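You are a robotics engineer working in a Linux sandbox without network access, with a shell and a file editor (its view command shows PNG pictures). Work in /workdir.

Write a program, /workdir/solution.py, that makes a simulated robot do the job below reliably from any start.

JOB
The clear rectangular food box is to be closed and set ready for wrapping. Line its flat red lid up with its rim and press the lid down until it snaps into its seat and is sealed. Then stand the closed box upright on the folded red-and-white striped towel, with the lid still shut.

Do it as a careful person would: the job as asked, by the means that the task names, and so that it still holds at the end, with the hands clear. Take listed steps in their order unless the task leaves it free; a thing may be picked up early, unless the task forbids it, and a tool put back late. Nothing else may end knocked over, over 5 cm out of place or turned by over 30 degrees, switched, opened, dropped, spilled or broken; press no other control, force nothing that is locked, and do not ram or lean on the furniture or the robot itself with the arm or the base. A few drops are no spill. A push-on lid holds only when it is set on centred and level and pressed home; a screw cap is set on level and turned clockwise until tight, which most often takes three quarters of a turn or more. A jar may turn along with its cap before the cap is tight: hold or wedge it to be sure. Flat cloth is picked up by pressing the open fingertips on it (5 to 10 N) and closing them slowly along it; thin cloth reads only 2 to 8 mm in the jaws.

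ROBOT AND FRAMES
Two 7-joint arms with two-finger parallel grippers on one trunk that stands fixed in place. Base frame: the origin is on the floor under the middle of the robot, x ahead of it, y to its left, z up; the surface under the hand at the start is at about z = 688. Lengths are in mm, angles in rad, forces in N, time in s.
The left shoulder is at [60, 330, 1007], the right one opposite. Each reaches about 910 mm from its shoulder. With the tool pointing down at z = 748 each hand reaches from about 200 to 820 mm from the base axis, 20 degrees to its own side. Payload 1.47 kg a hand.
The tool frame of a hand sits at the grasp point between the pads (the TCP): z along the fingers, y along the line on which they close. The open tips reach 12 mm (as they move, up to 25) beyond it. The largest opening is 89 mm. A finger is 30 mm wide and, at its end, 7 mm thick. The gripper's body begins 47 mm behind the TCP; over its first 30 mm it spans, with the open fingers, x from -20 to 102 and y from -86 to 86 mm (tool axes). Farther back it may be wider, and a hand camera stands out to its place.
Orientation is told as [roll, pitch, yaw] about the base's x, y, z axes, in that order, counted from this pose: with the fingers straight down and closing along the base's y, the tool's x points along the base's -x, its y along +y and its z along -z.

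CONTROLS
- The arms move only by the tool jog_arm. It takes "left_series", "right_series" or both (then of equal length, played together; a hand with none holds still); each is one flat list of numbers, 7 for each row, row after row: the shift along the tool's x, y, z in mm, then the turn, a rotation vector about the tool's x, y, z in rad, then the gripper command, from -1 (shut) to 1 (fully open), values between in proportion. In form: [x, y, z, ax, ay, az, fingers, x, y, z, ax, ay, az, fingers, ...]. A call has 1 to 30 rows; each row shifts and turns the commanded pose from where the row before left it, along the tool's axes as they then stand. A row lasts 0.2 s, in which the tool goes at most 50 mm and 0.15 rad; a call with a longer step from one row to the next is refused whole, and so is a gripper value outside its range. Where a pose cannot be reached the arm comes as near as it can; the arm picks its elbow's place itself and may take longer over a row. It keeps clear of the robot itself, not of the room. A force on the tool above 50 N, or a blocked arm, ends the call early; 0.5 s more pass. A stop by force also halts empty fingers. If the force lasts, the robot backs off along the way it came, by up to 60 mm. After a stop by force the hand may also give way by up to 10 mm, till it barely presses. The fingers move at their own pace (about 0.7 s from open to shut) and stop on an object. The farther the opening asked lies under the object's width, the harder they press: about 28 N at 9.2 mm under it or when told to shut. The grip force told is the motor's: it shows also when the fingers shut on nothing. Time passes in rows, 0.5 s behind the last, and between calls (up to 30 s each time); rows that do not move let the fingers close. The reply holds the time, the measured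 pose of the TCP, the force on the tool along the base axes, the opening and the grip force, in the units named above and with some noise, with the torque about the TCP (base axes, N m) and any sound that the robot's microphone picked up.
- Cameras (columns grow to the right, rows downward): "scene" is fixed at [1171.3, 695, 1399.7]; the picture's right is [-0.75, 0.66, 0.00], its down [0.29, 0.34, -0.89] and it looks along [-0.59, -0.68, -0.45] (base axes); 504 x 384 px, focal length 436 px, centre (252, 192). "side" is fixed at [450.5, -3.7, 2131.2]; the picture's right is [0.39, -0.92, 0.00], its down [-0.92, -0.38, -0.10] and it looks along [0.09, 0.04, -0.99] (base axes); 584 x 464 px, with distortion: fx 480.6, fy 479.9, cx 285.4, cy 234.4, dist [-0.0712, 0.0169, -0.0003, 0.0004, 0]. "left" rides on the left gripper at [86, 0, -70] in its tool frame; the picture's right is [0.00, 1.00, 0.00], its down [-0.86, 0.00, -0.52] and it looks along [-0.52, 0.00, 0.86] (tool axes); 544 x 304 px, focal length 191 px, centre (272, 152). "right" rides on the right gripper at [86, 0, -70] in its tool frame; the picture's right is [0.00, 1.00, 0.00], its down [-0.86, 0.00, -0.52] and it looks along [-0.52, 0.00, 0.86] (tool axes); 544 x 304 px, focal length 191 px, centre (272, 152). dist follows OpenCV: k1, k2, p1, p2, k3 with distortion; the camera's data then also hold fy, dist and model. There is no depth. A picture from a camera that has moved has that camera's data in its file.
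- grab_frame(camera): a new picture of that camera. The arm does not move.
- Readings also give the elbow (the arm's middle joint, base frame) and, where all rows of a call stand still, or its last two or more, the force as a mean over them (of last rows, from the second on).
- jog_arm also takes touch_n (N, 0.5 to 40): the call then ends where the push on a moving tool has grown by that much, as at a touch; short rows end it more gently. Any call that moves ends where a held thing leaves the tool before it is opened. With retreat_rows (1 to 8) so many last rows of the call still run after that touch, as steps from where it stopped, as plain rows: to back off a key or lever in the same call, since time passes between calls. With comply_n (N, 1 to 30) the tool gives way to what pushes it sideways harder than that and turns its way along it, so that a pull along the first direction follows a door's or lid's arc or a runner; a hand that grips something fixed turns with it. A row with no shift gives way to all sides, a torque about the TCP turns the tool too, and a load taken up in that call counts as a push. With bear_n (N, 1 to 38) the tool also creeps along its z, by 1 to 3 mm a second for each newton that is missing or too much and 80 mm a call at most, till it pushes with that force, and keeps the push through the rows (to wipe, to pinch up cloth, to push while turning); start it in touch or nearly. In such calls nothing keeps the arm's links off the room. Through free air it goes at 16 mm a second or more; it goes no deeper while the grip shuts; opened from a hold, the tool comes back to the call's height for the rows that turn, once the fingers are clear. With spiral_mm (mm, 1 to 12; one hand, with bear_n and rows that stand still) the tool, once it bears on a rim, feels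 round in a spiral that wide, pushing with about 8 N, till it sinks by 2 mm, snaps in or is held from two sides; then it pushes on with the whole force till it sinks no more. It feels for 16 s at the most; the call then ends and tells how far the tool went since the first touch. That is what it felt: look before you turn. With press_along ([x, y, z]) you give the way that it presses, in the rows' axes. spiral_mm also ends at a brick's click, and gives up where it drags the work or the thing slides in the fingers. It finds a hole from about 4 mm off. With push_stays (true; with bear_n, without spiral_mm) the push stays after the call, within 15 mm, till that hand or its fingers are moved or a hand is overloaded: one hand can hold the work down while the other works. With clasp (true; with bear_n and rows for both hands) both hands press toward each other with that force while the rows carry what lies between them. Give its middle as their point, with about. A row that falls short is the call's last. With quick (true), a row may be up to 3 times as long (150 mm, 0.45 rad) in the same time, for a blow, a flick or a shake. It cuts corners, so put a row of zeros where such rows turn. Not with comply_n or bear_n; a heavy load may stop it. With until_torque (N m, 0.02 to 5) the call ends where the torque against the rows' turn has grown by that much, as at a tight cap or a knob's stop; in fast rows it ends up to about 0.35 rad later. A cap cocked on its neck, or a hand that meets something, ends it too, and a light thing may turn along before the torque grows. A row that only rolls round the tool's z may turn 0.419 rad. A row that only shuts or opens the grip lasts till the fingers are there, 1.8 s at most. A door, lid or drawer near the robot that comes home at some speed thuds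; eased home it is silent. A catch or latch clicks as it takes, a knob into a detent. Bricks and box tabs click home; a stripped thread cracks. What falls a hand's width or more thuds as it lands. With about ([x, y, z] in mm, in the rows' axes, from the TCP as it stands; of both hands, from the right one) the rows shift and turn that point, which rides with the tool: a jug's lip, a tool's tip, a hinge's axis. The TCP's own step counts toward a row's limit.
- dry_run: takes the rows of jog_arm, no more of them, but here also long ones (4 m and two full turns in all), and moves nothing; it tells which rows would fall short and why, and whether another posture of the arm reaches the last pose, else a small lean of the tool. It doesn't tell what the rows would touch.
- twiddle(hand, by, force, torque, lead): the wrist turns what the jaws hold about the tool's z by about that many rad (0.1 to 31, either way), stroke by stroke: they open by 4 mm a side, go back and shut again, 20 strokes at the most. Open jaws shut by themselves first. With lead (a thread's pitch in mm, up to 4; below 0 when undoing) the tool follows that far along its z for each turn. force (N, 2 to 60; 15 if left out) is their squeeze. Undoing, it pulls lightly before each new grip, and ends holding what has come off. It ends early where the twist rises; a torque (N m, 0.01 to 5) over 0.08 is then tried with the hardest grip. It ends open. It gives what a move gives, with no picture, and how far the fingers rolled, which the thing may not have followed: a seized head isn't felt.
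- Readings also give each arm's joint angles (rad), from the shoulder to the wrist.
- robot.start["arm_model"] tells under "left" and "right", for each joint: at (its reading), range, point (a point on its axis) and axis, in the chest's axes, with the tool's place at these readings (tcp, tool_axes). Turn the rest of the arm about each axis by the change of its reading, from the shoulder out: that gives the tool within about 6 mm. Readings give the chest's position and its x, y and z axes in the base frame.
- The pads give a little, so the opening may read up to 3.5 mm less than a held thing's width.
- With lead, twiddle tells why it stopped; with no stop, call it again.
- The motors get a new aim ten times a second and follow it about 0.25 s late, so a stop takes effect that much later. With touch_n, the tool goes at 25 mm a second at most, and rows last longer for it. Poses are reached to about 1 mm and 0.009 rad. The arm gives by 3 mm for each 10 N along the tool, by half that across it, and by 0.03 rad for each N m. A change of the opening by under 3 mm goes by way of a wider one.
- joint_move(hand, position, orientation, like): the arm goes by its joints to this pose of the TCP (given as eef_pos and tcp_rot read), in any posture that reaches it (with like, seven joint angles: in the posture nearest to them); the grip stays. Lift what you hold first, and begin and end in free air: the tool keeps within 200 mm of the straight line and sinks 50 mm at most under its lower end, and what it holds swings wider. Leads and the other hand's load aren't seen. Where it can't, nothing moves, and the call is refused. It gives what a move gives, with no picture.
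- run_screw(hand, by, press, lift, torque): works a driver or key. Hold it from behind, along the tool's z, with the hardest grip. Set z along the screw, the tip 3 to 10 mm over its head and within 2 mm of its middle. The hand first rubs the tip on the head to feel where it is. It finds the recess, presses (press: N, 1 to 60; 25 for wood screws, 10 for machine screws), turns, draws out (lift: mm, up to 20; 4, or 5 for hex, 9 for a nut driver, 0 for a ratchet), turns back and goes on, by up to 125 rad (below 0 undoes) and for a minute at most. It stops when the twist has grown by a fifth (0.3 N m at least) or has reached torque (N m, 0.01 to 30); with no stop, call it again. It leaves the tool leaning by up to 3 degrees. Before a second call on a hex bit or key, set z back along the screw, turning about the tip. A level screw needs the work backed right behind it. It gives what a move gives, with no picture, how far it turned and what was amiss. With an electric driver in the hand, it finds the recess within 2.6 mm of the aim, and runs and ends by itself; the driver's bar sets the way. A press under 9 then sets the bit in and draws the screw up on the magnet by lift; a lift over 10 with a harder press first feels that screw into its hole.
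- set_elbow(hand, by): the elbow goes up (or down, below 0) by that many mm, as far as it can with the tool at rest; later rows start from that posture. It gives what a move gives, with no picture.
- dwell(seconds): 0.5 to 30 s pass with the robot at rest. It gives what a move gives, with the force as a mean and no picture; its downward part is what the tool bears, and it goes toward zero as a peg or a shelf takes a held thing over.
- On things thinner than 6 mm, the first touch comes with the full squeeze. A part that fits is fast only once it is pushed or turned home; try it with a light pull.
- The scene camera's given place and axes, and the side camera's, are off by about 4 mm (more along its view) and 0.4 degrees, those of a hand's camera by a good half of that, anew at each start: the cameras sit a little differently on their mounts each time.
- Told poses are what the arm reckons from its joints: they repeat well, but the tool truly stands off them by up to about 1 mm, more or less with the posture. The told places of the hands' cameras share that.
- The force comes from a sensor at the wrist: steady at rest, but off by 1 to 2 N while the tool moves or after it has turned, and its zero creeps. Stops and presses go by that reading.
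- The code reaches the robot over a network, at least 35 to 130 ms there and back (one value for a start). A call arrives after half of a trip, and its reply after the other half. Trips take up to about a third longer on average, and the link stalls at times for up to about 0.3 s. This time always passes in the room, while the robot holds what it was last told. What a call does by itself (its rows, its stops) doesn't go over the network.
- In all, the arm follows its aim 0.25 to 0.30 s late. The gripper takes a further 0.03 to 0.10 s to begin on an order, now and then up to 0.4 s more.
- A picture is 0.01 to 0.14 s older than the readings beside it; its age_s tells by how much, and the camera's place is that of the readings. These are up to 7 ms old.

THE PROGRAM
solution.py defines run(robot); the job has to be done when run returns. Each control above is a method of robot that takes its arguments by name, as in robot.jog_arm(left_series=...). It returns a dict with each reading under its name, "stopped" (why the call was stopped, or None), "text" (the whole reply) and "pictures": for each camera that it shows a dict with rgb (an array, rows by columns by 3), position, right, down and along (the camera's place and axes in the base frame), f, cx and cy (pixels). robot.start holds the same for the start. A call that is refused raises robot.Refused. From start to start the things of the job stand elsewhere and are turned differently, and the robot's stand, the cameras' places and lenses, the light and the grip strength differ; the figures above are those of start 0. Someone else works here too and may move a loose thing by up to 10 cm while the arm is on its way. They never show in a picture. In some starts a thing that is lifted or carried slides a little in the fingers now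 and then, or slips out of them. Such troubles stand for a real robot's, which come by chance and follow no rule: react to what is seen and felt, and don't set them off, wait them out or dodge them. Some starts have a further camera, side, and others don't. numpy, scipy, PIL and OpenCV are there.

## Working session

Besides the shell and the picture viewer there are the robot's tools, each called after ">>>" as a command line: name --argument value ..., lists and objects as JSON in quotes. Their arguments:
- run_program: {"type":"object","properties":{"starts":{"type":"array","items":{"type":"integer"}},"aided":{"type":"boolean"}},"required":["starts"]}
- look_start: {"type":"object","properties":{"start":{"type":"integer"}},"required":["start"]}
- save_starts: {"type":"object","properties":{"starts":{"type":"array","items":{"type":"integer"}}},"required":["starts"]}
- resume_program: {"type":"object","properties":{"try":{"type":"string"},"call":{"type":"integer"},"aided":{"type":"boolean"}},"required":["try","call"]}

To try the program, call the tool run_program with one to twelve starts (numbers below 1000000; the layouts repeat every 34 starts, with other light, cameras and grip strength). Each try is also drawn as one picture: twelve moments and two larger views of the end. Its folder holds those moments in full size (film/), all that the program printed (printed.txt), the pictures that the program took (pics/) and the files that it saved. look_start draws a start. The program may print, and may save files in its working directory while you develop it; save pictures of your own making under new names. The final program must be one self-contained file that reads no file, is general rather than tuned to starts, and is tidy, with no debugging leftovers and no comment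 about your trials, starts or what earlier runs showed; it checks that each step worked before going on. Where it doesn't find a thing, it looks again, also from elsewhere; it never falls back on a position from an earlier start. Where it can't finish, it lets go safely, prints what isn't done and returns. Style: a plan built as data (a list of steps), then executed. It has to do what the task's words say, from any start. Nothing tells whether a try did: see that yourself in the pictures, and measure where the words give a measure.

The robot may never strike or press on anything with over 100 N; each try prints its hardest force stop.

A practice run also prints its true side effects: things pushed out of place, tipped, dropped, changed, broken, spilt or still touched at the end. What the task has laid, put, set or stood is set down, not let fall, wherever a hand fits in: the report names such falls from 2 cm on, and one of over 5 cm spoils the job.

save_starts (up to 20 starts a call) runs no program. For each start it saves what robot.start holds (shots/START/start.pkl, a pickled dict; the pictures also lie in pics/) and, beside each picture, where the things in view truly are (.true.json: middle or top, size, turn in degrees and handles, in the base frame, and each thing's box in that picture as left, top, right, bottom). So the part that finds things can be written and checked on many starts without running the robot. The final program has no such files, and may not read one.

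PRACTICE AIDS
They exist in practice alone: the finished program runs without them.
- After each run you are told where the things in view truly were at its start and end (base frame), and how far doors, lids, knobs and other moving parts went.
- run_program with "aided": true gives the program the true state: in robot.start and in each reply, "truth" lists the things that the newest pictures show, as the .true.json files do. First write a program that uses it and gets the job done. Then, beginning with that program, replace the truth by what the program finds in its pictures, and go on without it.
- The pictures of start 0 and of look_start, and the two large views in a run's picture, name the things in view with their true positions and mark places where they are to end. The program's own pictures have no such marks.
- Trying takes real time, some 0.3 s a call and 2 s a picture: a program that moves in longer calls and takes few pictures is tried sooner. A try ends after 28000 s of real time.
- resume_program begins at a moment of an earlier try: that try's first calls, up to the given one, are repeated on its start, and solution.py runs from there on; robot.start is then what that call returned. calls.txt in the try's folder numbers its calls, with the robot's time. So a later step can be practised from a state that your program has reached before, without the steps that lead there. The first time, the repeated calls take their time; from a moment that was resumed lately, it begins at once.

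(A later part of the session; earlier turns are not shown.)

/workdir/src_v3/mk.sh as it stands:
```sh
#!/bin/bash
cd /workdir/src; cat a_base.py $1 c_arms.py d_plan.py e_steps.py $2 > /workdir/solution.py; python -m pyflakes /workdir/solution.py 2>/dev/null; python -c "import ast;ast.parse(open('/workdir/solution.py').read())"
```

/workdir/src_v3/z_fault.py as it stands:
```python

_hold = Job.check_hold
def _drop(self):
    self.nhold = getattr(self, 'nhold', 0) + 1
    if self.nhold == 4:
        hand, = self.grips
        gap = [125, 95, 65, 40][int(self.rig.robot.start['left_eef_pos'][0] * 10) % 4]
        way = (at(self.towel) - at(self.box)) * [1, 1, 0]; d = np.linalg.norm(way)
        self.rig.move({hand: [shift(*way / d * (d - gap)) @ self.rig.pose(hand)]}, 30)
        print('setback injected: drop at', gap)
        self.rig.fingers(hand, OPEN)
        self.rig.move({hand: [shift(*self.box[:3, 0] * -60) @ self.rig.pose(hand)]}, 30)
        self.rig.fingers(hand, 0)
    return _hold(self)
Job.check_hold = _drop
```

```bash
cd /workdir && cat src/c_arms.py src/d_plan.py
```

```text
# -------------------------------------------------------------------------------------------- arms

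class Chain:
    """One arm's kinematics in the base frame, for many postures at once."""

    def __init__(self, model, chest, chest_axes):
        to_base = np.array(chest_axes, float)
        self.zero = np.array(model["at"], float)
        self.low, self.high = np.array(model["range"], float).T
        self.low[3], self.high[3] = 0.55, 2.8           # the elbow neither stretched nor folded
        self.low[5] = 0.2                               # the wrist bent, always the same way
        self.points = np.array(model["point"]) @ to_base + chest
        self.axes = np.array(model["axis"]) @ to_base
        self.axes /= np.linalg.norm(self.axes, axis=1, keepdims=True)
        self.cross = np.cross(np.eye(3), self.axes[:, None])
        self.tool = shift(*np.array(model["tcp"]) @ to_base + chest)
        self.tool[:3, :3] = Rotation.from_matrix((np.array(model["tool_axes"]) @ to_base).T).as_matrix()
        self.shoulder = shift(*self.points[0])

    def forward(self, q):
        """The tool's poses, and each joint's place and axis."""
        angle = (q - self.zero)[..., None, None]
        turns = np.eye(3) + np.sin(angle) * self.cross + (1 - np.cos(angle)) * (self.cross @ self.cross)
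        moved = shift(np.zeros(len(q)))
        points, axes = np.empty((2, len(q), 7, 3))
        for i in range(7):
            points[:, i] = moved[:, :3, :3] @ self.points[i] + at(moved)
            axes[:, i] = moved[:, :3, :3] @ self.axes[i]
            moved[:, :3, :3] = moved[:, :3, :3] @ turns[:, i]
            moved[:, :3, 3] = points[:, i] - moved[:, :3, :3] @ self.points[i]
        return moved @ self.tool, points, axes

    def guess(self, poses):
        wrist = at(backed(poses, 200)) - at(self.shoulder)
        q = np.tile([0, 0.1, 0, 1.7, 0, 1.5, 0], (len(poses), 1))
        q[:, 0] = np.arctan2(wrist[:, 1], wrist[:, 0])
        rest = np.linalg.inv(self.forward(q)[0]) @ poses
        q[:, 6] = np.arctan2(rest[:, 1, 0] - rest[:, 0, 1], rest[:, 0, 0] + rest[:, 1, 1])
        return q

    def solve(self, poses, seed=None, floor=-math.inf):
        """Elbow-up postures for the poses and the room they leave, in rad to the nearest joint
        limit; below zero where a pose is out of reach or the wrist would touch the floor level."""
        q = self.guess(poses) if seed is None else seed.copy()
        todo = np.arange(len(q))
        for _ in range(25):
            tool, points, axes = self.forward(q[todo])
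            twist = poses[todo, :3, :3] @ np.swapaxes(tool[:, :3, :3], 1, 2)
            miss = np.c_[(at(poses[todo]) - at(tool)) / 300, Rotation.from_matrix(twist).as_rotvec()]
            columns = np.concatenate([np.cross(axes, at(tool)[:, None] - points) / 300, axes], 2)
            columns[:, 2] = 0
            damped = np.swapaxes(columns, 1, 2) @ columns + 2e-3 * np.eye(6)
            step = (columns @ np.linalg.solve(damped, miss[..., None]))[..., 0]
            q[todo] += step / np.maximum(1, np.abs(step).max(1, keepdims=True) / 0.4)
            todo = todo[np.linalg.norm(miss, axis=1) > 4e-3]
            if not len(todo):
                break
        if seed is None:
            q[:, 6] = wrap(q[:, 6])
        room = np.minimum(q - self.low, self.high - q).min(1)
        _, points, axes = self.forward(q)
        wrist = np.minimum(points[:, 5, 2], points[:, 5, 2] + 60 * axes[:, 5, 2]) - 45
        room = np.minimum(room, (wrist - floor) / 100)
        room[todo] = -1
        return q, room

    def room(self, path, floor=-math.inf):
        """The least room along a path, given as a list of equally shaped arrays of poses."""
        path = np.broadcast_arrays(*path)
        least = np.full(path[0].shape[:-2], math.inf).ravel()
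        alive, q = np.arange(len(least)), None
        for poses in path:
            if len(alive):
                q, room = self.solve(poses.reshape(-1, 4, 4)[alive], q, floor)
                least[alive] = np.minimum(least[alive], room)
                alive, q = alive[room > 0], q[room > 0]
        return least.reshape(path[0].shape[:-2])


class Rig:
    """The robot's controls in terms of poses, with the latest readings."""

    def __init__(self, robot):
        self.robot = robot
        self.now = dict(robot.start)
        self.chains = {hand: Chain(self.now["arm_model"][hand], self.now["chest position"], self.now["chest axes"])
                       for hand in HANDS}
        self.opening = {hand: self.width(hand) for hand in HANDS}
        self.sounds = []

    def call(self, control, **arguments):
        reply = getattr(self.robot, control)(**arguments)
        self.now.update(reply)
        self.sounds += [line for line in reply["text"].splitlines() if line.startswith("heard")]
        return reply

    def pose(self, hand):
        pose = shift(*self.now[hand + "_eef_pos"])
        pose[:3, :3] = Rotation.from_euler("xyz", self.now[hand + "_tcp_rot"]).as_matrix()
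        return pose @ DOWN

    def width(self, hand):
        return self.now[hand + "_width"]

    def force(self, hand):
        return np.array(self.now[hand + "_wrist_force"])

    def command(self, hand):
        return min(1.0, 2 * self.opening[hand] / OPEN - 1)

    def rows(self, paths, step, about=None):
        """Each hand's rows through its poses, all hands reaching their n-th pose together."""
        poses = {hand: self.pose(hand) for hand in paths}
        points = {hand: np.r_[0.0, 0, 0, 1] if about is None else np.linalg.solve(pose, np.r_[about, 1])
                  for hand, pose in poses.items()}
        rows = {hand: [] for hand in paths}
        for goals in zip(*paths.values()):
            legs = {hand: ((goal - poses[hand])[:3] @ points[hand],
                           Rotation.from_matrix(poses[hand][:3, :3].T @ goal[:3, :3]).as_rotvec())
                    for hand, goal in zip(paths, goals)}
            count = math.ceil(max(max(np.linalg.norm(way) / step, np.linalg.norm(twist) / min(0.14, step / 120), 1)
                                  for way, twist in legs.values()))
            for (hand, (way, twist)), goal in zip(legs.items(), goals):
                for k in range(count):
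                    axes = poses[hand][:3, :3] @ Rotation.from_rotvec(twist * k / count).as_matrix()
                    rows[hand].append([*way @ axes / count, *twist / count, self.command(hand)])
                poses[hand] = goal
        return rows

    def play(self, rows, **options):
        """Run the rows; False if the robot ended them early."""
        for first in range(0, len(next(iter(rows.values()))), 30):
            series = {hand + "_series": np.ravel(part[first:first + 30]).tolist() for hand, part in rows.items()}
            reply = self.call("jog_arm", **series, **options)
            if reply["stopped"]:
                return False
        return True

    def still(self, hand, count):
        return [[0.0] * 6 + [self.command(hand)]] * count

    def miss(self, hand, goal):
        return np.linalg.norm(at(backed(self.pose(hand), 100)) - at(backed(goal, 100)))

    def move(self, paths, step=40):
        """Take the hands through their poses, `step` mm a row, and check that they arrive."""
        if not self.play(self.rows(paths, step)):
            raise Setback("a move was stopped: %s" % self.now["stopped"])
        for tolerance in (2.5, 8):
            late = {hand: path[-1:] for hand, path in paths.items() if self.miss(hand, path[-1]) > tolerance}
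            if late and (tolerance == 8 or not self.play(self.rows(late, step))):
                raise Setback("the %s hand did not get to its place" % next(iter(late)))

    def feel(self, paths, step=5, touch=3):
        """Move gently; True if a hand touched something on the way."""
        return not self.play(self.rows(paths, step), touch_n=touch)

    def travel(self, goals):
        """Straight through free air, each wrist turning the way round that its joints allow."""
        shares = np.linspace(0, 1, 7)[1:, None]
        paths = {}
        for hand, goal in goals.items():
            chain, start = self.chains[hand], at(self.pose(hand))
            q = np.array(self.now[hand + "_joint angles"])
            path = chain.forward(q + shares * (chain.solve(goal[None])[0] - q))[0]
            path[:, :3, 3] = start + shares * (at(goal) - start)
            paths[hand] = [*path[:-1], goal]
        self.move(paths, 48)

    def swing(self, hand, goal):
        """Go by the joints, into the elbow-up posture."""
        like = self.chains[hand].solve(goal[None])[0][0]
        angles = Rotation.from_matrix((goal @ DOWN)[:3, :3]).as_euler("xyz")
        self.call("joint_move", hand=hand, position=at(goal).tolist(), orientation=angles.tolist(), like=like.tolist())
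        if self.miss(hand, goal) > 15:
            raise Setback("the %s arm did not get into its posture" % hand)

    def fingers(self, hand, opening):
        self.opening[hand] = opening
        self.play({hand: self.still(hand, 2)})

    def clasp(self, paths, middle, step):
        """Carry what lies between the hands, pressing on it from both sides."""
        rows = {hand: part + self.still(hand, 2) for hand, part in self.rows(paths, step, middle).items()}
        about = np.linalg.solve(self.pose("right"), np.r_[middle, 1])[:3]
        return self.play(rows, clasp=True, bear_n=15, about=about.tolist())


# ---------------------------------------------------------------------------------------- planning

LID_LIFT = BOX.height + 12          # the carried lid's tabs clear the rim
BOX_LIFT = TOWEL.height + 15        # the carried box clears the towel
PEEP = shift(0, 46, LID_LIFT)       # from here, beside the box, the clasping hands' cameras see its rim
NUDGE = shift(6, 14, SEAT + 1.5)    # seating the lid pushes the box about this far
# The fingertips and the gripper's heel hang low in the body grip; here in the gripped box's frame.
LOW_PARTS = np.array([[x, side * y, 0] for x, y in ((-45, 52), (-75, 52), (-150, 22), (-200, 22)) for side in (-1, 1)])
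REACH_IN = 75                       # the body grip is entered from this far back

# The clasped lid's way onto the rim: x, y, its skirt's height over the rim, pitch and roll (degrees).
# The fit is too close to aim at. So a low tab, a low side of the skirt and a low end of it are in
# turn hooked outside the rim, and push the light box into line while the lid comes level.
HOOK_TAB = [(-8, 0, 12, -5, 0), (6, 0, 12, -5, 0), (11, 0, 5, 0, 0)]
HOOK_SKIRT = [(10.5, -7, 5, 0, 0), (10.5, -7, 1.5, 1, 8), (10.5, 8, 1, 1, 8), (10.5, 12, -2, 2.5, 0),
              (7.5, 13, -2.5, 2.5, 0), (6, 14, -5.5, 0, 0)]


def over_rim(x, y, height, pitch, roll):
    return shift(x, y, BOX.height + height) @ turn("y", pitch * DEG) @ turn("x", roll * DEG) @ shift(z=-TAB_DROP)


def options(*choices):
    """All combinations of the choices, one array for each."""
    return np.array(list(itertools.product(*choices)), float).T


def strain(room):
    """The cost of a posture with that much room."""
    return np.where(room > 0.03, 150 * (0.45 - room).clip(0), math.inf)


def best(costs):
    """Along the first axis: the cheapest option's index and its cost."""
    return costs.argmin(0), costs.min(0)


def plan_clasp(chains, lid, boxes):
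    """For each place of the box, each hand's lean for taking the lid there, and the cost."""
    lid, boxes = leftward(lid), leftward(boxes)
    lifted = levelled(lid, boxes[0, 2, 3] + LID_LIFT)
    path = [lid, lifted, between(lifted, boxes @ PEEP, 0.5), boxes @ PEEP, boxes @ over_rim(*HOOK_TAB[0]),
            boxes @ over_rim(*HOOK_SKIRT[1]), boxes @ NUDGE, boxes @ NUDGE @ shift(z=45)]
    leans = np.array([0, 12, 24]) * DEG
    chosen, total = {}, 0
    for hand in HANDS:
        grips = clasp_grip(hand, leans)[:, None]
        room = chains[hand].room([lid @ clasp_grip(hand, leans, 20, 75)[:, None]] + [pose @ grips for pose in path])
        index, cost = best(strain(room) + np.abs(leans[:, None]) / DEG / 2)
        chosen[hand], total = leans[index], total + cost
    return chosen, total + 0.1 * np.abs(yaw_of(boxes) - yaw_of(lid)) / DEG


def plan_press(chains, lids, leans=(0,)):
    """For each place of the seated lid: the hand and the pose that touch its middle, and the cost."""
    middles = lids @ shift(z=PANEL)
    hands, poses, costs = [], [], []
    for hand, lean in itertools.product(HANDS, leans):
        pose = place(*at(middles).T, bearing(chains[hand].shoulder, middles)) @ fingertips(lean * DEG)
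        hands.append(hand)
        poses.append(pose)
        costs.append(strain(chains[hand].room([shift(z=50) @ pose, pose])) + 4 * lean)
    index, cost = best(np.array(costs))
    return np.array(hands)[index], np.array(poses)[index, np.arange(len(lids))], cost


def carry_path(boxes, towel, cleared, swivel):
    """The closed box's poses to the towel. It goes by way of `cleared`, the place that the lid has
    left, since that is known to be free."""
    lifted = levelled(boxes, towel[2, 3] + BOX_LIFT)
    goal = place(*at(towel), yaw_of(boxes) + swivel) @ shift(z=TOWEL.height)
    detour = np.where(apart(boxes, towel) > TOWEL.length, 0.6, 0.0)[..., None]
    corner = lifted.copy()
    corner[..., :2, 3] += detour * (at(cleared) - at(boxes))[..., :2]
    over = levelled(goal, towel[2, 3] + BOX_LIFT)
    return [lifted, corner, between(corner, over, 0.5), over, goal]


def nearest_hand(chains, thing):
    return min(HANDS, key=lambda hand: apart(chains[hand].shoulder, thing))


def plan_carry(chains, boxes, towel, cleared):
    """For each place of the closed box, gripped at its -x end by the hand on the towel's side: the
    turn on the way to the towel, and the cost. The wrist runs low in this grip, so it is kept from
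    going or swinging further out than need be, among the other things on the counter."""
    swivels = np.arange(-45, 46, 15) * DEG
    path = [boxes] + carry_path(boxes, towel, cleared, swivels[:, None])
    tools = [backed(boxes @ BODY_GRIP, REACH_IN)] + [pose @ BODY_GRIP for pose in path]
    room = chains[nearest_hand(chains, towel)].room(tools + [backed(tools[-1], REACH_IN)], towel[2, 3] + 10)
    first, last = (apart(pose @ shift(-330), np.eye(4)) - apart(pose, np.eye(4)) for pose in (boxes, path[-1]))
    beyond, swung = np.maximum(first, last), last - last[swivels == 0]
    costs = strain(room) + np.where(beyond < 140, 0.1 * beyond.clip(0), math.inf) + np.abs(swivels[:, None]) / DEG / 10
    chosen = swivels[(costs + 0.3 * swung.clip(0)).argmin(0)]
    return chosen, np.where(grip_is_clear(boxes, towel), costs.min(0), math.inf)


def grip_is_clear(boxes, towel, margin=5):
    """Whether the hand stays off the towel in the body grip."""
    raised = boxes[..., 2, 3] > towel[2, 3] + TOWEL.height / 2
    return raised | (outside(apply(boxes, LOW_PARTS), towel, TOWEL).min(-1) > margin)


def plan_drag(chains, box, towel, cleared):
    """The hand, its pose on the lid and a place, toward `cleared`, where the closed box can be gripped."""
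    share, spin = options((0.2, 0.35, 0.5, 0.65, 0.8), np.arange(0, 360, 15) * DEG)
    goals = box @ turn("z", spin)
    goals[:, :2, 3] += np.outer(share, at(cleared) - at(box))[:, :2]
    cost = plan_carry(chains, goals, towel, cleared)[1] + 40 * share + 0.3 * np.abs(wrap(spin, math.pi)) / DEG
    cost[outside(apply(goals, outline(BOX)), towel, TOWEL).min(-1) < 10] = math.inf
    goal = facing(goals[cost.argmin()], box)
    side, lean = options((-1, 1), np.array([0, 15, 30, 45]) * DEG)
    grips = shift(z=SEAT + PANEL) @ turn("z", side * math.pi / 2) @ fingertips(lean, 16)
    path = [box @ shift(z=50), box, between(box, goal, 0.5), goal, goal @ shift(z=50)]
    costs = np.array([strain(chains[hand].room([pose @ grips for pose in path])) + lean / DEG for hand in HANDS])
    if not np.isfinite(cost.min() + costs.min()):
        raise Setback("the closed box is out of reach")
    hand, index = np.unravel_index(costs.argmin(), costs.shape)
    return HANDS[hand], grips[index], goal


def clearance(boxes, lid, towel):
    """How far the box keeps from the towel, the lid and the fingers that will clasp the lid."""
    rim = apply(boxes, outline(BOX, step=15))
    fingers = Size(LID.length + 80, 30, 0, 5)
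    return np.min([outside(rim, *other).min(-1) for other in ((lid, LID), (lid, fingers), (towel, TOWEL))], 0)


def workable(chains, boxes, lid, towel):
    """The cost of closing the box at each of these places and carrying it off by its -x end."""
    closed = boxes.copy()
    closed[:, :2, 3] = at(leftward(boxes) @ NUDGE)[:, :2]
    gap = clearance(closed, lid, towel)
    cost = np.where(gap > 4, 2 * (10 - gap).clip(0) + 20 * ~grip_is_clear(closed, towel, 15), math.inf)
    for part in (lambda some: plan_press(chains, closed[some] @ shift(z=SEAT)),
                 lambda some: plan_carry(chains, closed[some], towel, lid),
                 lambda some: plan_clasp(chains, lid, boxes[some])):
        alive = np.isfinite(cost)
        if alive.any():
            cost[alive] += part(alive)[-1]
    return cost


def slide_path(box, goals, lid, spin):
    """The open box's poses to each goal: it does its turning while still clear of the lid."""
    away = at(goals) - at(lid)
    spare = (165 / np.linalg.norm(away, axis=-1, keepdims=True) - 1).clip(0)
    way = at(goals) + spare * away - at(box)
    path = [place(*np.moveaxis(at(box) + share * way, -1, 0), yaw_of(box) + share ** 1.5 * spin)
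            for share in np.linspace(0, 1, 7)[1:]]
    return path + [place(*np.moveaxis(at(goals), -1, 0), yaw_of(box) + spin)]


def work_place(chains, box, lid, towel, free_place):
    """The best place for closing the box, on the stretch from the lid toward a place known to be free."""
    along, across, yaw = options(range(100, 221, 15), range(-75, 76, 25), np.arange(0, 360, 10) * DEG)
    spots = at(place(*at(lid), bearing(lid, free_place)) @ shift(along, across))
    goals = place(spots[:, 0], spots[:, 1], box[2, 3], yaw)
    spin = wrap(yaw - yaw_of(box), math.pi)
    free = np.min([clearance(pose, lid, towel) for pose in slide_path(box, goals, lid, spin)[1:]], 0)
    keep = (free > 8) & (clearance(goals, lid, towel) > 18)
    cost = workable(chains, goals[keep], lid, towel) + 0.3 * np.abs(across[keep]) + 0.1 * along[keep]
    if not np.isfinite(cost).any():
        raise Setback("no place for the box suits both arms")
    return goals[keep][cost.argmin()]


def plan_slide(chains, box, goal, lid):
    """The hand, the pinch (as taken and as carried) and the box's path to the goal. Where no pinch
    lasts all the way, the path leaves some of the turning to a second pinch."""
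    wall, along, side, lean, tip = options(range(4), (0, -40, 40), (-1, 1), np.array([0, 12, 24, 34]) * DEG,
                                           np.array([0, 10, 20]) * DEG)
    keep = (wall % 2 == 1) | (along == 0)
    wall, along, side, lean, tip = (values[keep] for values in (wall, along, side, lean, tip))
    taken, carried = wall_grip(wall, along, side, lean, tip), wall_grip(wall, along, side, lean)
    effort = 0.5 * lean / DEG + 3 * tip / DEG + 0.1 * np.abs(along) + 12 * (wall % 2 == 0)
    spin = wrap(yaw_of(goal) - yaw_of(box), math.pi)
    plans = []
    for hand, share in itertools.product(HANDS, (1, 0.5, 0)):
        path = slide_path(box, goal, lid, share * spin)[:None if share == 1 else -1]
        tools = [backed(box @ taken, 60), box @ taken, path[0] @ taken, path[1] @ taken]
        tools += [pose @ carried for pose in path[2:]]
        index, cost = best(strain(chains[hand].room(tools + [backed(tools[-1], 60)])) + effort + 150 * (1 - share))
        plans.append((cost, hand, taken[index], carried[index], path))
    cost, *plan = min(plans, key=lambda entry: entry[0])
    if not np.isfinite(cost):
        raise Setback("the box is out of reach")
    return plan


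def plan_views(chains, mounts, thing):
    """Hands and poses from which their cameras look down on a thing, the best first."""
    back, height = options((0, 60, 120, 180, 260, -50), (240, 300))
    plans = []
    for hand, slant in itertools.product(HANDS, np.array([0, 30, -30]) * DEG):
        eye, along = mounts[hand]
        lean = np.arctan2(back, height - BOX.height) + math.atan2(-along[0], along[2]) - 12 * DEG
        poses = (place(*at(thing), bearing(chains[hand].shoulder, thing) + slant) @ shift(-back, 0, height)
                 @ AHEAD @ turn("y", lean) @ shift(*-eye))
        too_low = np.where(poses[:, 2, 3] < thing[2, 3] + 140, math.inf, 0)
        index, cost = best(strain(chains[hand].room([poses])) + 0.2 * np.abs(back) + 0.1 * height + too_low)
        plans.append((cost + 10 * abs(slant) + 100 * (hand != nearest_hand(chains, thing)), hand, poses[index]))
    return [plan for cost, *plan in sorted(plans, key=lambda entry: entry[0]) if np.isfinite(cost)]
```

```bash
cd /workdir && cat src/e_steps.py
```

```text
# ------------------------------------------------------------------------------------------- steps

LOOKOUTS = [(0, 50), (0, 20), (-35, 45), (35, 45), (0, 65)]     # a hand's bearing and lean (degrees)
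WORKSPACE, WORKSPACE_RADIUS = (500, 0), 800                     # all that the arms could reach
NEARBY = 140                                                    # as far as a thing may have been moved


def other(hand):
    return HANDS[1 - HANDS.index(hand)]


class Job:
    """What is known about the things, and the steps of the plan."""

    def __init__(self, robot):
        self.rig = Rig(robot)
        self.chains = self.rig.chains
        self.eyes = Eyes(self.rig)
        self.counter = self.lid = self.box = self.towel = None
        self.site = None            # where the box is to be closed
        self.lid_home = None        # where the lid was picked up from the counter
        self.refused_snap = False   # pressing did not shut the lid as it lies now
        self.holding = None         # "rim", "lid" or "body"
        self.grips = {}             # the poses of the hands that are at a thing, in that thing's frame
        self.span = None            # the clasping hands' distance
        self.swivel = None          # the closed box's turn on its way to the towel
        self.droop = None           # the gripped box's pose, relative to where it would be if level

    # ---- what holds

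    def lid_sounds(self):
        """The lid snaps into its seat and pops out of it."""
        return re.findall("snap|pop", " ".join(self.rig.sounds))

    def sealed(self):
        return self.lid_sounds()[-1:] == ["snap"]

    def lid_is_on(self):
        return self.lid[2, 3] > self.counter + SEAT / 2

    def lid_is_level(self):
        return tilt_of(self.lid) < 7 * DEG and abs(self.lid[2, 3] - SEAT - self.standing_box()[2, 3]) < 7

    def lid_is_askew(self):
        in_line = self.lid_is_level() or "pop" in self.lid_sounds()
        return self.lid_is_on() and not self.sealed() and (self.refused_snap or not in_line)

    def box_is_placed(self):
        return (self.site is not None and drift(self.box, self.site) < 20
                and clearance(self.box, self.lid, self.towel) > 8
                and np.isfinite(plan_clasp(self.chains, self.lid, self.box[None])[1][0]))

    def box_is_on_towel(self):
        return apart(self.box, self.towel) < 25 and self.lid_is_level()

    def box_has_strayed(self):
        """Whether it stands out beyond its site, where the low wrist could meet other things."""
        route = place(*at(self.lid_home), bearing(self.lid_home, self.towel))
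        box, site = np.abs(apply(np.linalg.inv(route), np.array([at(self.box), at(self.site)]))[:, 1])
        return box > site + 25

    def standing_box(self):
        on_towel = outside(at(self.box), self.towel, TOWEL) < 0
        return levelled(self.box, self.counter + TOWEL.height * on_towel)

    def carry_plan(self):
        """The closed box's frame for the body grip and its turn on the way; None if there is none."""
        ends = self.standing_box() @ turn("z", np.array([0, math.pi]))
        swivels, costs = plan_carry(self.chains, ends, self.towel, self.lid_home)
        if np.isfinite(costs.min()) and self.lid_is_level() and not self.box_has_strayed():
            return ends[costs.argmin()], swivels[costs.argmin()]
        return None

    # ---- looking

    def update(self, name, pose, moved):
        """Note where a thing is now; it is a setback if it is gone or over `moved` from where it was."""
        before = getattr(self, name)
        if pose is None:
            raise Unseen("the %s is not to be seen" % name)
        setattr(self, name, facing(pose, before))
        if drift(pose, before) > moved:
            raise Setback("the %s is %.0f mm from where it was" % (name, drift(pose, before)))

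    def see_lid(self, views, moved=math.inf, guesses=()):
        heights = (self.lid[2, 3], self.counter, self.counter + SEAT + TOWEL.height / 2)
        self.update("lid", find_lid(views, at(self.lid), NEARBY, heights, [self.lid, *guesses]), moved)
        if self.holding == "lid":
            return
        if self.lid_home is None or (abs(self.lid[2, 3] - self.counter) < 8 and tilt_of(self.lid) < 3 * DEG):
            self.counter = self.lid[2, 3]
            self.box, self.towel = levelled(self.box, self.counter), levelled(self.towel, self.counter)
        elif self.lid_is_on():
            self.box = self.lid @ shift(z=-SEAT)

    def see_box(self, views, moved=math.inf):
        pose, share = find_box(views, at(self.box), NEARBY, self.box)
        self.update("box", pose if share > 0.4 else None, moved)

    def see_towel(self):
        views = self.eyes.look(*HANDS, *self.eyes.fixed)
        self.towel = find_towel(views, self.lid, at(self.towel), NEARBY, self.towel)

    def inspect(self, thing, see):
        """Take a close look at a thing from above, and from other sides if that does not show it."""
        for hand, pose in plan_views(self.chains, self.eyes.mounts, levelled(thing, self.counter))[:3]:
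            self.park(other(hand))
            self.rig.opening[hand] = OPEN
            self.rig.travel({hand: pose})
            with contextlib.suppress(Unseen):
                return see(self.eyes.look(hand))
        raise Setback("a close look did not show the thing that was looked for")

    def inspect_lid(self):
        self.inspect(self.lid, self.see_lid)

    def inspect_box(self):
        self.inspect(self.box, self.see_box)

    def survey(self):
        """Look over the whole counter from one pair of lookouts after another, till all is found."""
        views = []
        for azimuth, lean in LOOKOUTS:
            self.rig.opening = dict.fromkeys(HANDS, OPEN)
            self.rig.travel({hand: self.lookout(hand, azimuth, lean) for hand in HANDS})
            views += self.eyes.look(*HANDS, calibrate=True)
            found, sure = self.find_all(views + self.eyes.look(*self.eyes.fixed))
            if sure:
                return
        if not found:
            raise Setback("the lid, the box and the towel are not all to be seen")

    def find_all(self, views):
        """Whether the views show the lid and the towel, and whether they leave no doubt of the box."""
        untouched = self.lid_home is None       # then the lid's height tells the counter's
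        heights = range(600, 1101, 25) if untouched else self.counter + np.array([0, SEAT + TOWEL.height / 2])
        lid = find_lid(views, WORKSPACE, WORKSPACE_RADIUS, heights)
        if lid is None:
            return False, False
        self.lid, self.counter = lid, lid[2, 3] if untouched else self.counter
        middle = np.r_[WORKSPACE, self.counter]
        self.box, share = (lid @ shift(z=-SEAT), 1) if self.lid_is_on() else find_box(views, middle, WORKSPACE_RADIUS)
        self.towel = find_towel(views, lid, middle, WORKSPACE_RADIUS, self.towel)
        return self.towel is not None, self.towel is not None and share > 0.95

    # ---- getting out of the way

    def lookout(self, hand, azimuth=0, lean=LOOKOUTS[0][1]):
        shoulder = self.chains[hand].shoulder
        return shoulder @ turn("z", azimuth * DEG) @ shift(330, 0, 230) @ AHEAD @ turn("y", lean * DEG)

    def rise(self, hand, height):
        """Go up until the TCP is that high over the counter, toward the shoulder if it is far out."""
        pose = self.rig.pose(hand)
        if self.counter is None or pose[2, 3] > self.counter + height - 5:
            return
        inward = (at(self.chains[hand].shoulder) - at(pose))[:2] / apart(self.chains[hand].shoulder, pose)
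        pulls = np.arange(0, 161, 40)
        goals = shift(*np.outer(inward, pulls), self.counter + height - pose[2, 3]) @ pose
        self.rig.move({hand: [goals[best(strain(self.chains[hand].room([goals])) + 0.2 * pulls)[0]]]})

    def park(self, hand):
        rest = self.lookout(hand)
        if self.rig.miss(hand, rest) > 10:
            self.rise(hand, 180)
            if abs(self.rig.now[hand + "_joint angles"][4]) > 0.9:
                self.rig.swing(hand, rest)
            else:
                self.rig.travel({hand: rest})

    def let_go(self):
        """Set down whatever is held and draw the hands away from the things."""
        if self.holding == "lid":
            self.put_lid_back()
        elif self.holding and max(map(self.rig.width, self.grips)) < 1.5:
            self.holding = None
        elif self.holding == "body":
            self.lower_box()
        elif self.holding == "rim":
            self.release_rim()
        for hand in list(self.grips):
            del self.grips[hand]
            self.rig.move({hand: [backed(self.rig.pose(hand), 60)]}, 15)
        for hand in HANDS:
            self.rise(hand, 150)
        for hand in HANDS:
            self.park(hand)

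    # ---- the open box

    def slide_box(self):
        """Pinch one of its walls and take it, just clear of the counter, to a site beside the lid."""
        self.inspect_box()
        for _ in range(4):
            if self.box_is_placed():
                return
            free_place = self.box if self.site is None else self.site
            self.site = work_place(self.chains, self.box, self.lid, self.towel, free_place)
            hand, taken, carried, path = plan_slide(self.chains, self.box, self.site, self.lid)
            self.pinch_rim(hand, taken)
            lifted = [pose @ shift(z=3) for pose in path]
            self.rig.move({hand: [pose @ taken for pose in lifted[:2]] + [pose @ carried for pose in lifted[2:]]}, 20)
            self.rig.move({hand: [path[-1] @ carried]}, 2)
            self.release_rim()
            self.box = path[-1]
            self.inspect_box()
        raise Setback("the box does not come to stand where both arms reach it")

    def pinch_rim(self, hand, grip):
        self.park(other(hand))
        self.rig.opening[hand] = 40
        self.rig.travel({hand: backed(self.box @ grip, 60)})
        self.see_box(self.eyes.look(hand), 20)
        self.grips = {hand: grip}
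        self.rig.move({hand: [backed(self.box @ grip, 36)]}, 15)
        if self.rig.feel({hand: [self.box @ grip]}):
            raise Setback("a finger met something on its way to the box's wall")
        self.see_box(self.eyes.look(hand), 12)
        self.holding = "rim"
        self.rig.fingers(hand, 0)
        if not 2 < self.rig.width(hand) < 14:
            raise Setback("the box's wall is not between the fingers")

    def release_rim(self):
        hand, = self.grips
        self.rig.fingers(hand, 30)
        self.holding, self.grips = None, {}
        self.rig.move({hand: [backed(self.rig.pose(hand), 60)]}, 15)

    # ---- the lid

    def clasp_lid(self):
        """Bring shut fingers down beside the lid's two ends, looking on the way, and press them in."""
        leans, cost = plan_clasp(self.chains, self.lid_home, levelled(self.box, self.counter)[None])
        if not np.isfinite(cost[0]):
            raise Setback("the two hands do not reach both the lid and the box")
        on_box = self.lid_is_on()

        def hands(gap, z):
            lid = leftward(levelled(self.lid, self.lid[2, 3] if on_box else self.counter))
            return {hand: [lid @ clasp_grip(hand, leans[hand][0], gap, z)] for hand in HANDS}

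        self.rig.opening = dict.fromkeys(HANDS, 0)
        for hand in HANDS:
            self.rig.travel({hand: hands(20, 75 - 30 * on_box)[hand][0]})
        self.see_lid(self.eyes.look(*HANDS), 25)
        self.rig.move(hands(12, 26), 20)
        self.see_lid(self.eyes.look(*HANDS), 8)
        self.grips = dict.fromkeys(HANDS)
        if self.rig.feel(hands(10, 0)):
            raise Setback("a finger met something beside the lid")
        self.see_lid(self.eyes.look(*HANDS), 6)
        self.rig.move(hands(0, 0), 2)
        self.span = apart(*map(self.rig.pose, HANDS))
        self.hold_lid({hand: [self.rig.pose(hand)] for hand in HANDS}, 10)
        self.lid = self.felt_lid({hand: clasp_grip(hand, leans[hand][0]) for hand in HANDS})
        self.holding, self.grips = "lid", {hand: np.linalg.inv(self.lid) @ self.rig.pose(hand) for hand in HANDS}

    def felt_lid(self, grips):
        """The clasped lid's pose, going by the hands."""
        return between(*(self.rig.pose(hand) @ np.linalg.inv(grips[hand]) for hand in HANDS), 0.5)

    def hold_lid(self, paths, step):
        """Take the clasping hands through their poses, and check that the lid is still between them."""
        middle = sum(at(self.rig.pose(hand)) for hand in HANDS) / 2
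        done = self.rig.clasp(paths, middle, step)
        pressing = min(np.linalg.norm(self.rig.force(hand)) for hand in HANDS) > 3
        if not pressing or abs(apart(*map(self.rig.pose, HANDS)) - self.span) > 8:
            self.spread_hands()
            raise Setback("the lid is not between the hands")
        if not done or max(self.rig.miss(hand, paths[hand][-1]) for hand in HANDS) > 12:
            raise Setback("the hands could not carry the lid on")

    def carry_lid(self, poses, step=7):
        self.hold_lid({hand: [pose @ self.grips[hand] for pose in poses] for hand in HANDS}, step)
        self.lid = poses[-1]

    def ferry_lid(self, goal):
        """Carry the lid on at its height, in legs short enough for one call each."""
        start = self.lid
        for share in np.linspace(0, 1, math.ceil(drift(start, goal) / 110) + 1)[1:]:
            self.carry_lid([between(start, goal, share)])

    def spread_hands(self):
        poses = {hand: self.rig.pose(hand) for hand in HANDS}
        self.holding, self.grips = None, {}
        middle = sum(map(at, poses.values())) / 2
        out = {hand: (at(pose) - middle) * [1, 1, 0] for hand, pose in poses.items()}
        out = {hand: way / np.linalg.norm(way) for hand, way in out.items()}
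        self.rig.move({hand: [shift(*14 * out[hand]) @ poses[hand]] for hand in HANDS}, 4)
        self.rig.move({hand: [shift(*22 * out[hand] + [0, 0, 45]) @ poses[hand]] for hand in HANDS}, 20)

    def put_lid_back(self):
        self.lid = self.felt_lid(self.grips)
        if apart(self.lid, self.lid_home) > 10:
            self.carry_lid([levelled(self.lid, self.counter + LID_LIFT)])
            self.ferry_lid(levelled(self.lid_home, self.counter + LID_LIFT))
        self.carry_lid([levelled(self.lid_home, self.counter + 2)])
        self.spread_hands()

    def take_lid_off(self):
        self.clasp_lid()
        self.put_lid_back()
        self.see_lid(self.eyes.look(*HANDS), 30)

    def lift_lid(self):
        self.refused_snap = False
        self.rig.sounds.clear()
        self.lid_home = leftward(levelled(self.lid, self.counter))
        self.clasp_lid()
        self.lid_home = self.lid
        self.carry_lid([self.lid @ shift(z=LID_LIFT)], 10)

    def seat_lid(self):
        """Look at the rim and the clasped lid together, hook the lid over the rim and let it go."""
        level = self.lid_home[2, 3]
        self.ferry_lid(levelled(leftward(self.box), level) @ PEEP)
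        felt = self.felt_lid(self.grips)
        views = self.eyes.look(*HANDS)
        self.see_box(views, 25)
        self.see_lid(views, 10)
        if tilt_of(self.lid) > 6 * DEG:
            raise Setback("the lid has tipped between the hands")
        self.grips = {hand: np.linalg.inv(levelled(self.lid, felt[2, 3])) @ felt @ self.grips[hand] for hand in HANDS}
        free = np.array([self.rig.force(hand)[2] for hand in HANDS])

        def loads():
            return np.array([self.rig.force(hand)[2] for hand in HANDS]) - free

        box = levelled(leftward(self.box), level)
        self.carry_lid([box @ over_rim(-8, 0, 22, -5, 0)])
        self.carry_lid([box @ over_rim(*point) for point in HOOK_TAB], 2)
        if loads().max() > 3:
            raise Setback("a tab of the lid came down on the rim")
        for first in (0, 3):
            self.carry_lid([box @ over_rim(*point) for point in HOOK_SKIRT[first:first + 3]], 2)
        for _ in range(3):
            if loads().max() > 2.5:     # the end that is down draws the box along, in under the caught one
                box = box @ shift(4 * np.sign(loads()[0] - loads()[1]), 2)
                self.carry_lid([box @ over_rim(*HOOK_SKIRT[-1])], 1)
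        if loads().max() > 2.5:
            raise Setback("the lid caught on the rim")
        self.carry_lid([box @ NUDGE @ shift(z=1)], 1)
        self.spread_hands()
        self.see_lid(self.eyes.look(*HANDS))
        if self.lid_is_askew() or not self.lid_is_on():
            raise Setback("the lid does not lie level on the rim")

    def touch_lid(self, hand, opening, touch):
        """Bring the fingertips down on the lid's middle; `touch` is about where they will meet it."""
        self.park(other(hand))
        self.rig.opening[hand] = opening
        self.rig.travel({hand: shift(z=50) @ touch})
        before = self.lid
        self.see_lid(self.eyes.look(hand), 20)
        touch = shift(*(at(self.lid) - at(before))[:2]) @ touch
        self.grips = {hand: None}
        self.rig.move({hand: [shift(z=14) @ touch]}, 20)
        if not self.rig.feel({hand: [shift(z=-10) @ touch]}, 1.5, 2):
            raise Setback("the fingers did not meet the lid")

    def leave_lid(self, hand):
        self.grips = {}
        self.rig.move({hand: [shift(z=50) @ self.rig.pose(hand)]}, 20)
        self.see_lid(self.eyes.look(hand))

    def press_lid(self):
        """Press on the lid's middle till it is heard to snap. The touch also tells the counter's height."""
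        hand, touch, cost = (part[0] for part in plan_press(self.chains, self.lid[None], (0, 20, 35, 50)))
        if not np.isfinite(cost):
            raise Setback("no hand reaches the lid's middle")
        hand, expected = str(hand), self.lid[2, 3]
        self.touch_lid(hand, 0, touch)
        level = expected + self.rig.pose(hand)[2, 3] - touch[2, 3] - NUDGE[2, 3]
        for force in (20, 32):
            self.rig.play({hand: self.rig.still(hand, 8)}, bear_n=force, press_along=(-touch[2, :3]).tolist())
            if self.sealed():
                break
        else:
            self.refused_snap = True
            raise Setback("the lid did not snap shut")
        if abs(level - self.counter) < 4:
            self.counter = level
        self.leave_lid(hand)

    # ---- the closed box

    def drag_box(self):
        """Draw the closed box along by bearing lightly on its lid."""
        start = levelled(self.box, self.counter)
        hand, grip, goal = plan_drag(self.chains, start, self.towel, self.lid_home)
        self.touch_lid(hand, 70, levelled(self.box, self.box[2, 3]) @ grip)
        grip = np.linalg.inv(levelled(self.box, self.counter)) @ self.rig.pose(hand)
        rows = self.rig.rows({hand: [goal @ grip]}, 6)[hand]
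        self.rig.play({hand: self.rig.still(hand, 3) + rows}, bear_n=5, press_along=(-grip[2, :3]).tolist())
        self.lid, self.rig.opening[hand] = goal @ shift(z=SEAT), OPEN
        self.leave_lid(hand)

    def take_box(self):
        """Slide the open fingers in under the lid's skirt from one end, and shut them on the body."""
        hand = nearest_hand(self.chains, self.towel)
        for each in HANDS:
            self.park(each)
        self.see_towel()
        plan = self.carry_plan()
        if plan is None:
            raise Setback("the closed box cannot be gripped where it stands")
        planned, self.swivel = plan

        def grip():
            return facing(self.standing_box(), planned) @ BODY_GRIP

        self.rig.swing(hand, shift(z=130) @ backed(grip(), REACH_IN))
        self.rig.opening[hand] = OPEN
        self.see_lid(self.eyes.look(hand), 25)
        if self.rig.feel({hand: [backed(grip(), REACH_IN)]}, 5, 6):
            raise Setback("the hand met something on its way down")
        self.see_lid(self.eyes.look(hand), 10)
        self.grips = {hand: BODY_GRIP}
        self.rig.move({hand: [backed(grip(), REACH_IN - 12)]}, 10)
        if self.rig.feel({hand: [grip()]}):
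            raise Setback("a finger met something on its way round the box")
        self.see_lid(self.eyes.look(hand), 8)
        self.rig.fingers(hand, 0)
        self.holding, self.droop = "body", np.eye(4)
        self.grips = {hand: np.linalg.inv(facing(self.standing_box(), planned)) @ self.rig.pose(hand)}
        self.check_hold()

    def check_hold(self):
        """Make sure that the closed box is in the jaws, and allow for how it sits in them now.
        Returns how far its lowest corner hangs below where a level box's would be."""
        (hand, grip), = self.grips.items()
        tool = self.rig.pose(hand)
        if not 62 < self.rig.width(hand) < 86:
            raise Setback("the box is not in the jaws")
        if not self.sealed():
            raise Setback("the lid has popped open")
        slips = turn("y", np.array([0, -10, -20]) * DEG)
        self.lid, *tipped = tool @ slips @ np.linalg.inv(grip) @ self.droop @ shift(z=SEAT)
        self.see_lid(self.eyes.look(hand), guesses=tipped)
        box = self.lid @ shift(z=-SEAT)
        pads = np.linalg.solve(box, tool[:, 3])[:3]
        if tilt_of(box) > 22 * DEG or np.linalg.norm(pads - at(BODY_GRIP)) > 20:
            raise Setback("the box has slipped too far in the jaws")
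        level = place(*at(tool), yaw_of(box)) @ shift(*-pads)
        self.grips, self.droop = {hand: np.linalg.inv(level) @ tool}, np.linalg.inv(level) @ box
        return -apply(self.droop, outline(BOX, inset=10))[:, 2].min()

    def stand_box(self):
        """Carry it over in legs, checking the hold and the towel's place after each, and set it down."""
        hand, = self.grips
        start, sag = self.standing_box(), 0
        for leg in (0, 1, 2, 3, 3, 3):
            pose = carry_path(start, self.towel, self.lid_home, self.swivel)[leg]
            self.rig.move({hand: [shift(z=sag) @ pose @ self.grips[hand]]}, 30)
            sag = self.check_hold()
            self.see_towel()
            if leg == 3 and apart(self.box, self.towel) < 12:
                break
        self.lower_box()

    def lower_box(self):
        """Press the box down, which also levels it in the jaws, and draw the open fingers out."""
        (hand, grip), = self.grips.items()
        pose = self.rig.pose(hand)
        self.rig.feel({hand: [shift(z=self.counter + 16 - pose[2, 3]) @ pose]}, 2, 8)
        self.rig.fingers(hand, OPEN)
        self.holding = None
        box = self.rig.pose(hand) @ np.linalg.inv(grip)
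        self.lid = box @ shift(z=SEAT)
        self.rig.move({hand: [box @ shift(-50, 0, 2) @ grip]}, 8)
        self.grips = {}
        self.rig.move({hand: [box @ shift(-58, 0, 45) @ grip]}, 15)
        self.see_lid(self.eyes.look(hand))

    def finish(self):
        self.let_go()
        self.inspect_lid()
        self.see_towel()
        self.let_go()
        if not (self.sealed() and self.box_is_on_towel()):
            raise Setback("the box does not stand shut and upright in the middle of the towel")


Step = namedtuple("Step", "task action needed")

PLAN = [
    Step("find the lid, the box and the towel", Job.survey, lambda job: True),
    Step("look at the lid from close by", Job.inspect_lid, lambda job: True),
    Step("take the lid off again, as it lies askew", Job.take_lid_off, Job.lid_is_askew),
    Step("slide the box to where both arms reach", Job.slide_box, lambda job: not job.lid_is_on()),
    Step("pick up the lid", Job.lift_lid, lambda job: not job.lid_is_on()),
    Step("line the lid up with the rim", Job.seat_lid, lambda job: job.holding == "lid"),
    Step("press the lid home", Job.press_lid, lambda job: not job.sealed()),
    Step("draw the closed box to where it can be gripped", Job.drag_box,
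         lambda job: not job.box_is_on_towel() and job.carry_plan() is None),
    Step("pick up the closed box", Job.take_box, lambda job: not job.box_is_on_towel()),
    Step("stand the box on the towel", Job.stand_box, lambda job: job.holding == "body"),
    Step("clear the hands and check the result", Job.finish, lambda job: True),
]
ROUNDS = 10


def run(robot):
    job = Job(robot)
    for _ in range(ROUNDS):
        try:
            for index, step in enumerate(PLAN):
                if step.needed(job):
                    print("%6.1f s  %s" % (job.rig.now["clock"], step.task))
                    step.action(job)
            print("Done: the closed box stands on the towel.")
            return
        except (Setback, robot.Refused) as trouble:
            print("          setback: %s" % trouble)
        for _ in range(3):
            try:
                job.let_go()
                break
            except (Setback, robot.Refused) as trouble:
                print("          setback while letting go: %s" % trouble)
        if job.holding:
            break
    print("Not done: " + "; ".join(step.task for step in PLAN[index:]))
```

```bash
cd /workdir && cat src/z_debug.py src/z_fault.py src/z_fault2.py src/z_lookouts.py src/z_noside.py; cat dev/ends.py; ls runs | tail -20
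```

```text
_call = Rig.call
def _logged(self, control, **a):
    import traceback
    self.count = getattr(self, 'count', 0) + 1
    where = [f.name for f in traceback.extract_stack()[:-1] if f.name not in ('call', '_noted', 'play', '<module>', 'run', '_run_code', '_run_module_as_main')][-4:]
    try:
        reply = _call(self, control, **a)
    except Exception as e:
        open('log.txt', 'a').write('%d %s REFUSED %s %s\n' % (self.count, control, where, e)); raise
    with open('log.txt', 'a') as f:
        if control == 'grab_frame':
            f.write('%d grab %s\n' % (self.count, a['camera']))
        else:
            opts = {k: (len(v) // 7 if k.endswith('series') else v) for k, v in a.items() if k not in ('about', 'like', 'position', 'orientation')}
            f.write('%d t=%.1f %s %s %s\n' % (self.count, reply['clock'], control, '>'.join(where), opts))
            for h in HANDS:
                if h + '_series' in a or a.get('hand') == h:
                    f.write('      %-5s p %s r %s F %s T %s w %.1f g %.0f q %s\n' % (h, np.round(reply[h + '_eef_pos'], 1).tolist(), np.round(np.degrees(reply[h + '_tcp_rot']), 1).tolist(), reply[h + '_wrist_force'], reply[h + '_torque'], reply[h + '_width'], reply[h + '_gripper_force'], np.round(reply[h + '_joint angles'], 2).tolist()))
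            f.write('      truth %s\n' % [(t['name'][:6], t['centre'], t['yaw'], t['tilt']) for t in reply.get('truth', []) if t['name'] in ('lid', 'food box')])
            for line in reply['text'].splitlines():
                if not line.startswith(('left_', 'right_', 'clock', 'chest')) and 'joints allow' not in line: f.write('      | %s\n' % line[:300])
    return reply
Rig.call = _logged

import builtins
def print(*a):
    text = ' '.join(map(str, a))
    open('notes.txt', 'a').write(text + '\n'); open('log.txt', 'a').write('## ' + text + '\n')
    if 'setback' in text or 'one:' in text: builtins.print(text.strip())


import pickle, time
np.set_printoptions(precision=2, suppress=True, linewidth=170)
_state = dict(truth={}, n=0, job=None)
_NAMES = {'lid': 'lid', 'box': 'food box', 'towel': 'folded tea towel'}
def trace(name, pose, shares):
    t = _state['truth'].get(_NAMES[name])
    line = '            %-5s at %s yaw %.1f tilt %.1f q %s' % (name, np.round(at(pose), 1), yaw_of(pose) / DEG, tilt_of(pose) / DEG, np.round(shares, 2))
    if t:
        c = at(pose @ shift(z={'lid': 18.5, 'box': 30.5, 'towel': 8.5}[name]))
        line += '  ERR %s yaw %.1f (tilt %.1f)' % (np.round(c - t['centre'], 1), wrap(yaw_of(pose) / DEG - t['yaw'], 90 if name == 'towel' else 180), t['tilt'])
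    print(line)
_look = Eyes.look
def _dumped(self, *cameras, **k):
    _state['pics'] = {}
    views = _look(self, *cameras, **k)
    _state['n'] += 1
    job = _state['job']
    pickle.dump(dict(pics=_state['pics'], truth={k: _state['truth'].get(v) for k, v in _NAMES.items()}, holding=job.holding, clock=self.rig.now['clock'], cor=dict(self.errors),
                     job=dict(lid=job.lid, box=job.box, towel=job.towel, counter=job.counter), hands={h: (self.rig.pose(h), self.rig.width(h)) for h in HANDS}), open('see%03d.pkl' % _state['n'], 'wb'))
    print('          look', _state['n'], cameras, 't %.1f' % self.rig.now['clock'], [self.rig.width(h) for h in HANDS], self.errors if k else '')
    return views
Eyes.look = _dumped
_call2 = Rig.call
def _noted(self, control, **a):
    reply = _call2(self, control, **a)
    for t in reply.get('truth', []): _state['truth'][t['name']] = t
    if control == 'grab_frame': _state['pics'][a['camera']] = reply['pictures'][a['camera']]
    return reply
Rig.call = _noted
_init = Job.__init__
def _init2(self, robot):
    _state['job'] = self; _init(self, robot)
Job.__init__ = _init2

_fl, _fb, _ft = find_lid, find_box, find_towel
def find_lid(*a):
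    p = _fl(*a)
    if p is not None: trace('lid', p, np.zeros(0))
    return p
def find_box(*a):
    p, q = _fb(*a); trace('box', p, q); return p, q
def find_towel(*a):
    p = _ft(*a)
    if p is not None: trace('towel', p, np.zeros(0))
    return p

_hold = Job.check_hold
def _drop(self):
    self.nhold = getattr(self, 'nhold', 0) + 1
    sag = _hold(self)
    if self.nhold != 4: return sag
    hand, = self.grips
    gap = [110, 85, 65, 45][int(self.rig.robot.start['left_eef_pos'][0] * 10) % 4]
    over = carry_path(self.start_pose, self.towel, self.lid_home, self.swivel)[3]
    d = apart(self.box, over)
    pose = between(levelled(self.box, over[2, 3]), over, max(0, 1 - gap / d))
    self.rig.move({hand: [shift(z=sag) @ pose @ self.grips[hand]]}, 30)
    print('setback injected: drop at', gap)
    self.rig.fingers(hand, OPEN)
    self.rig.move({hand: [shift(*pose[:3, 0] * -60) @ self.rig.pose(hand)]}, 30)
    self.rig.fingers(hand, 0)
    return _hold(self)
Job.check_hold = _drop
_stand = Job.stand_box
def _stand2(self):
    self.start_pose = self.standing_box(); return _stand(self)
PLAN[:] = [s._replace(action=_stand2) if s.action is _stand else s for s in PLAN]

_seat = Job.seat_lid
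def _misseat(self):
    if getattr(self, 'missed', False):
        return _seat(self)
    self.missed = True
    k = int(self.rig.robot.start['left_eef_pos'][0] * 10) % 4
    dx, dy, yaw, z = [(12, 0, 0, 55), (0, 10, 0, 52), (8, 8, 6, 56), (0, 0, 8, 53)][k]
    box = levelled(leftward(self.box), self.lid_home[2, 3])
    self.ferry_lid(box @ shift(dx, dy, LID_LIFT) @ turn("z", yaw * DEG))
    print('setback injected: misseat', k)
    try:
        self.carry_lid([box @ shift(dx, dy, z + 4) @ turn("z", yaw * DEG)], 2)
    except Setback as e:
        print('setback (inj)', e)
    self.spread_hands()
    self.see_lid(self.eyes.look(*HANDS))
    if self.lid_is_askew() or not self.lid_is_on():
        raise Setback("the lid does not lie level on the rim")
PLAN[5] = PLAN[5]._replace(action=_misseat)


_find_all = Job.find_all
def _unsure(self, views):
    self.nfind = getattr(self, 'nfind', 0) + 1
    found, sure = _find_all(self, views)
    return found, sure and self.nfind >= 5
Job.find_all = _unsure


_eyes_init = Eyes.__init__
def _no_side(self, rig):
    _eyes_init(self, rig); self.fixed = [c for c in self.fixed if c != 'side']
Eyes.__init__ = _no_side
import sys,glob,cv2,numpy as np
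tiles=[]
for r in sorted(glob.glob('/workdir/runs/'+sys.argv[1])):
    f=sorted(glob.glob(r+'/film/*.png'))[-1]; im=cv2.resize(cv2.imread(f),(400,305))
    cv2.putText(im,r.split('_')[-1],(6,22),0,0.7,(0,255,255),2); tiles.append(im)
while len(tiles)%4: tiles.append(np.zeros_like(tiles[0]))
cv2.imwrite('/workdir/dev/ends.png',np.vstack([np.hstack(tiles[i:i+4]) for i in range(0,len(tiles),4)]))
042_start81897
042_start843858
043_start105
043_start106
043_start169681
043_start181
043_start570716
043_start678809
043_start843858
043_start91557
044_start105
044_start106
044_start169681
044_start181
044_start38
044_start79
045_start120
045_start132
045_start173
045_start381426
```

```bash
cd /workdir && src/mk.sh b_eyes.py "z_debug.py z_fault.py" && echo ok
```

```text
ok
```

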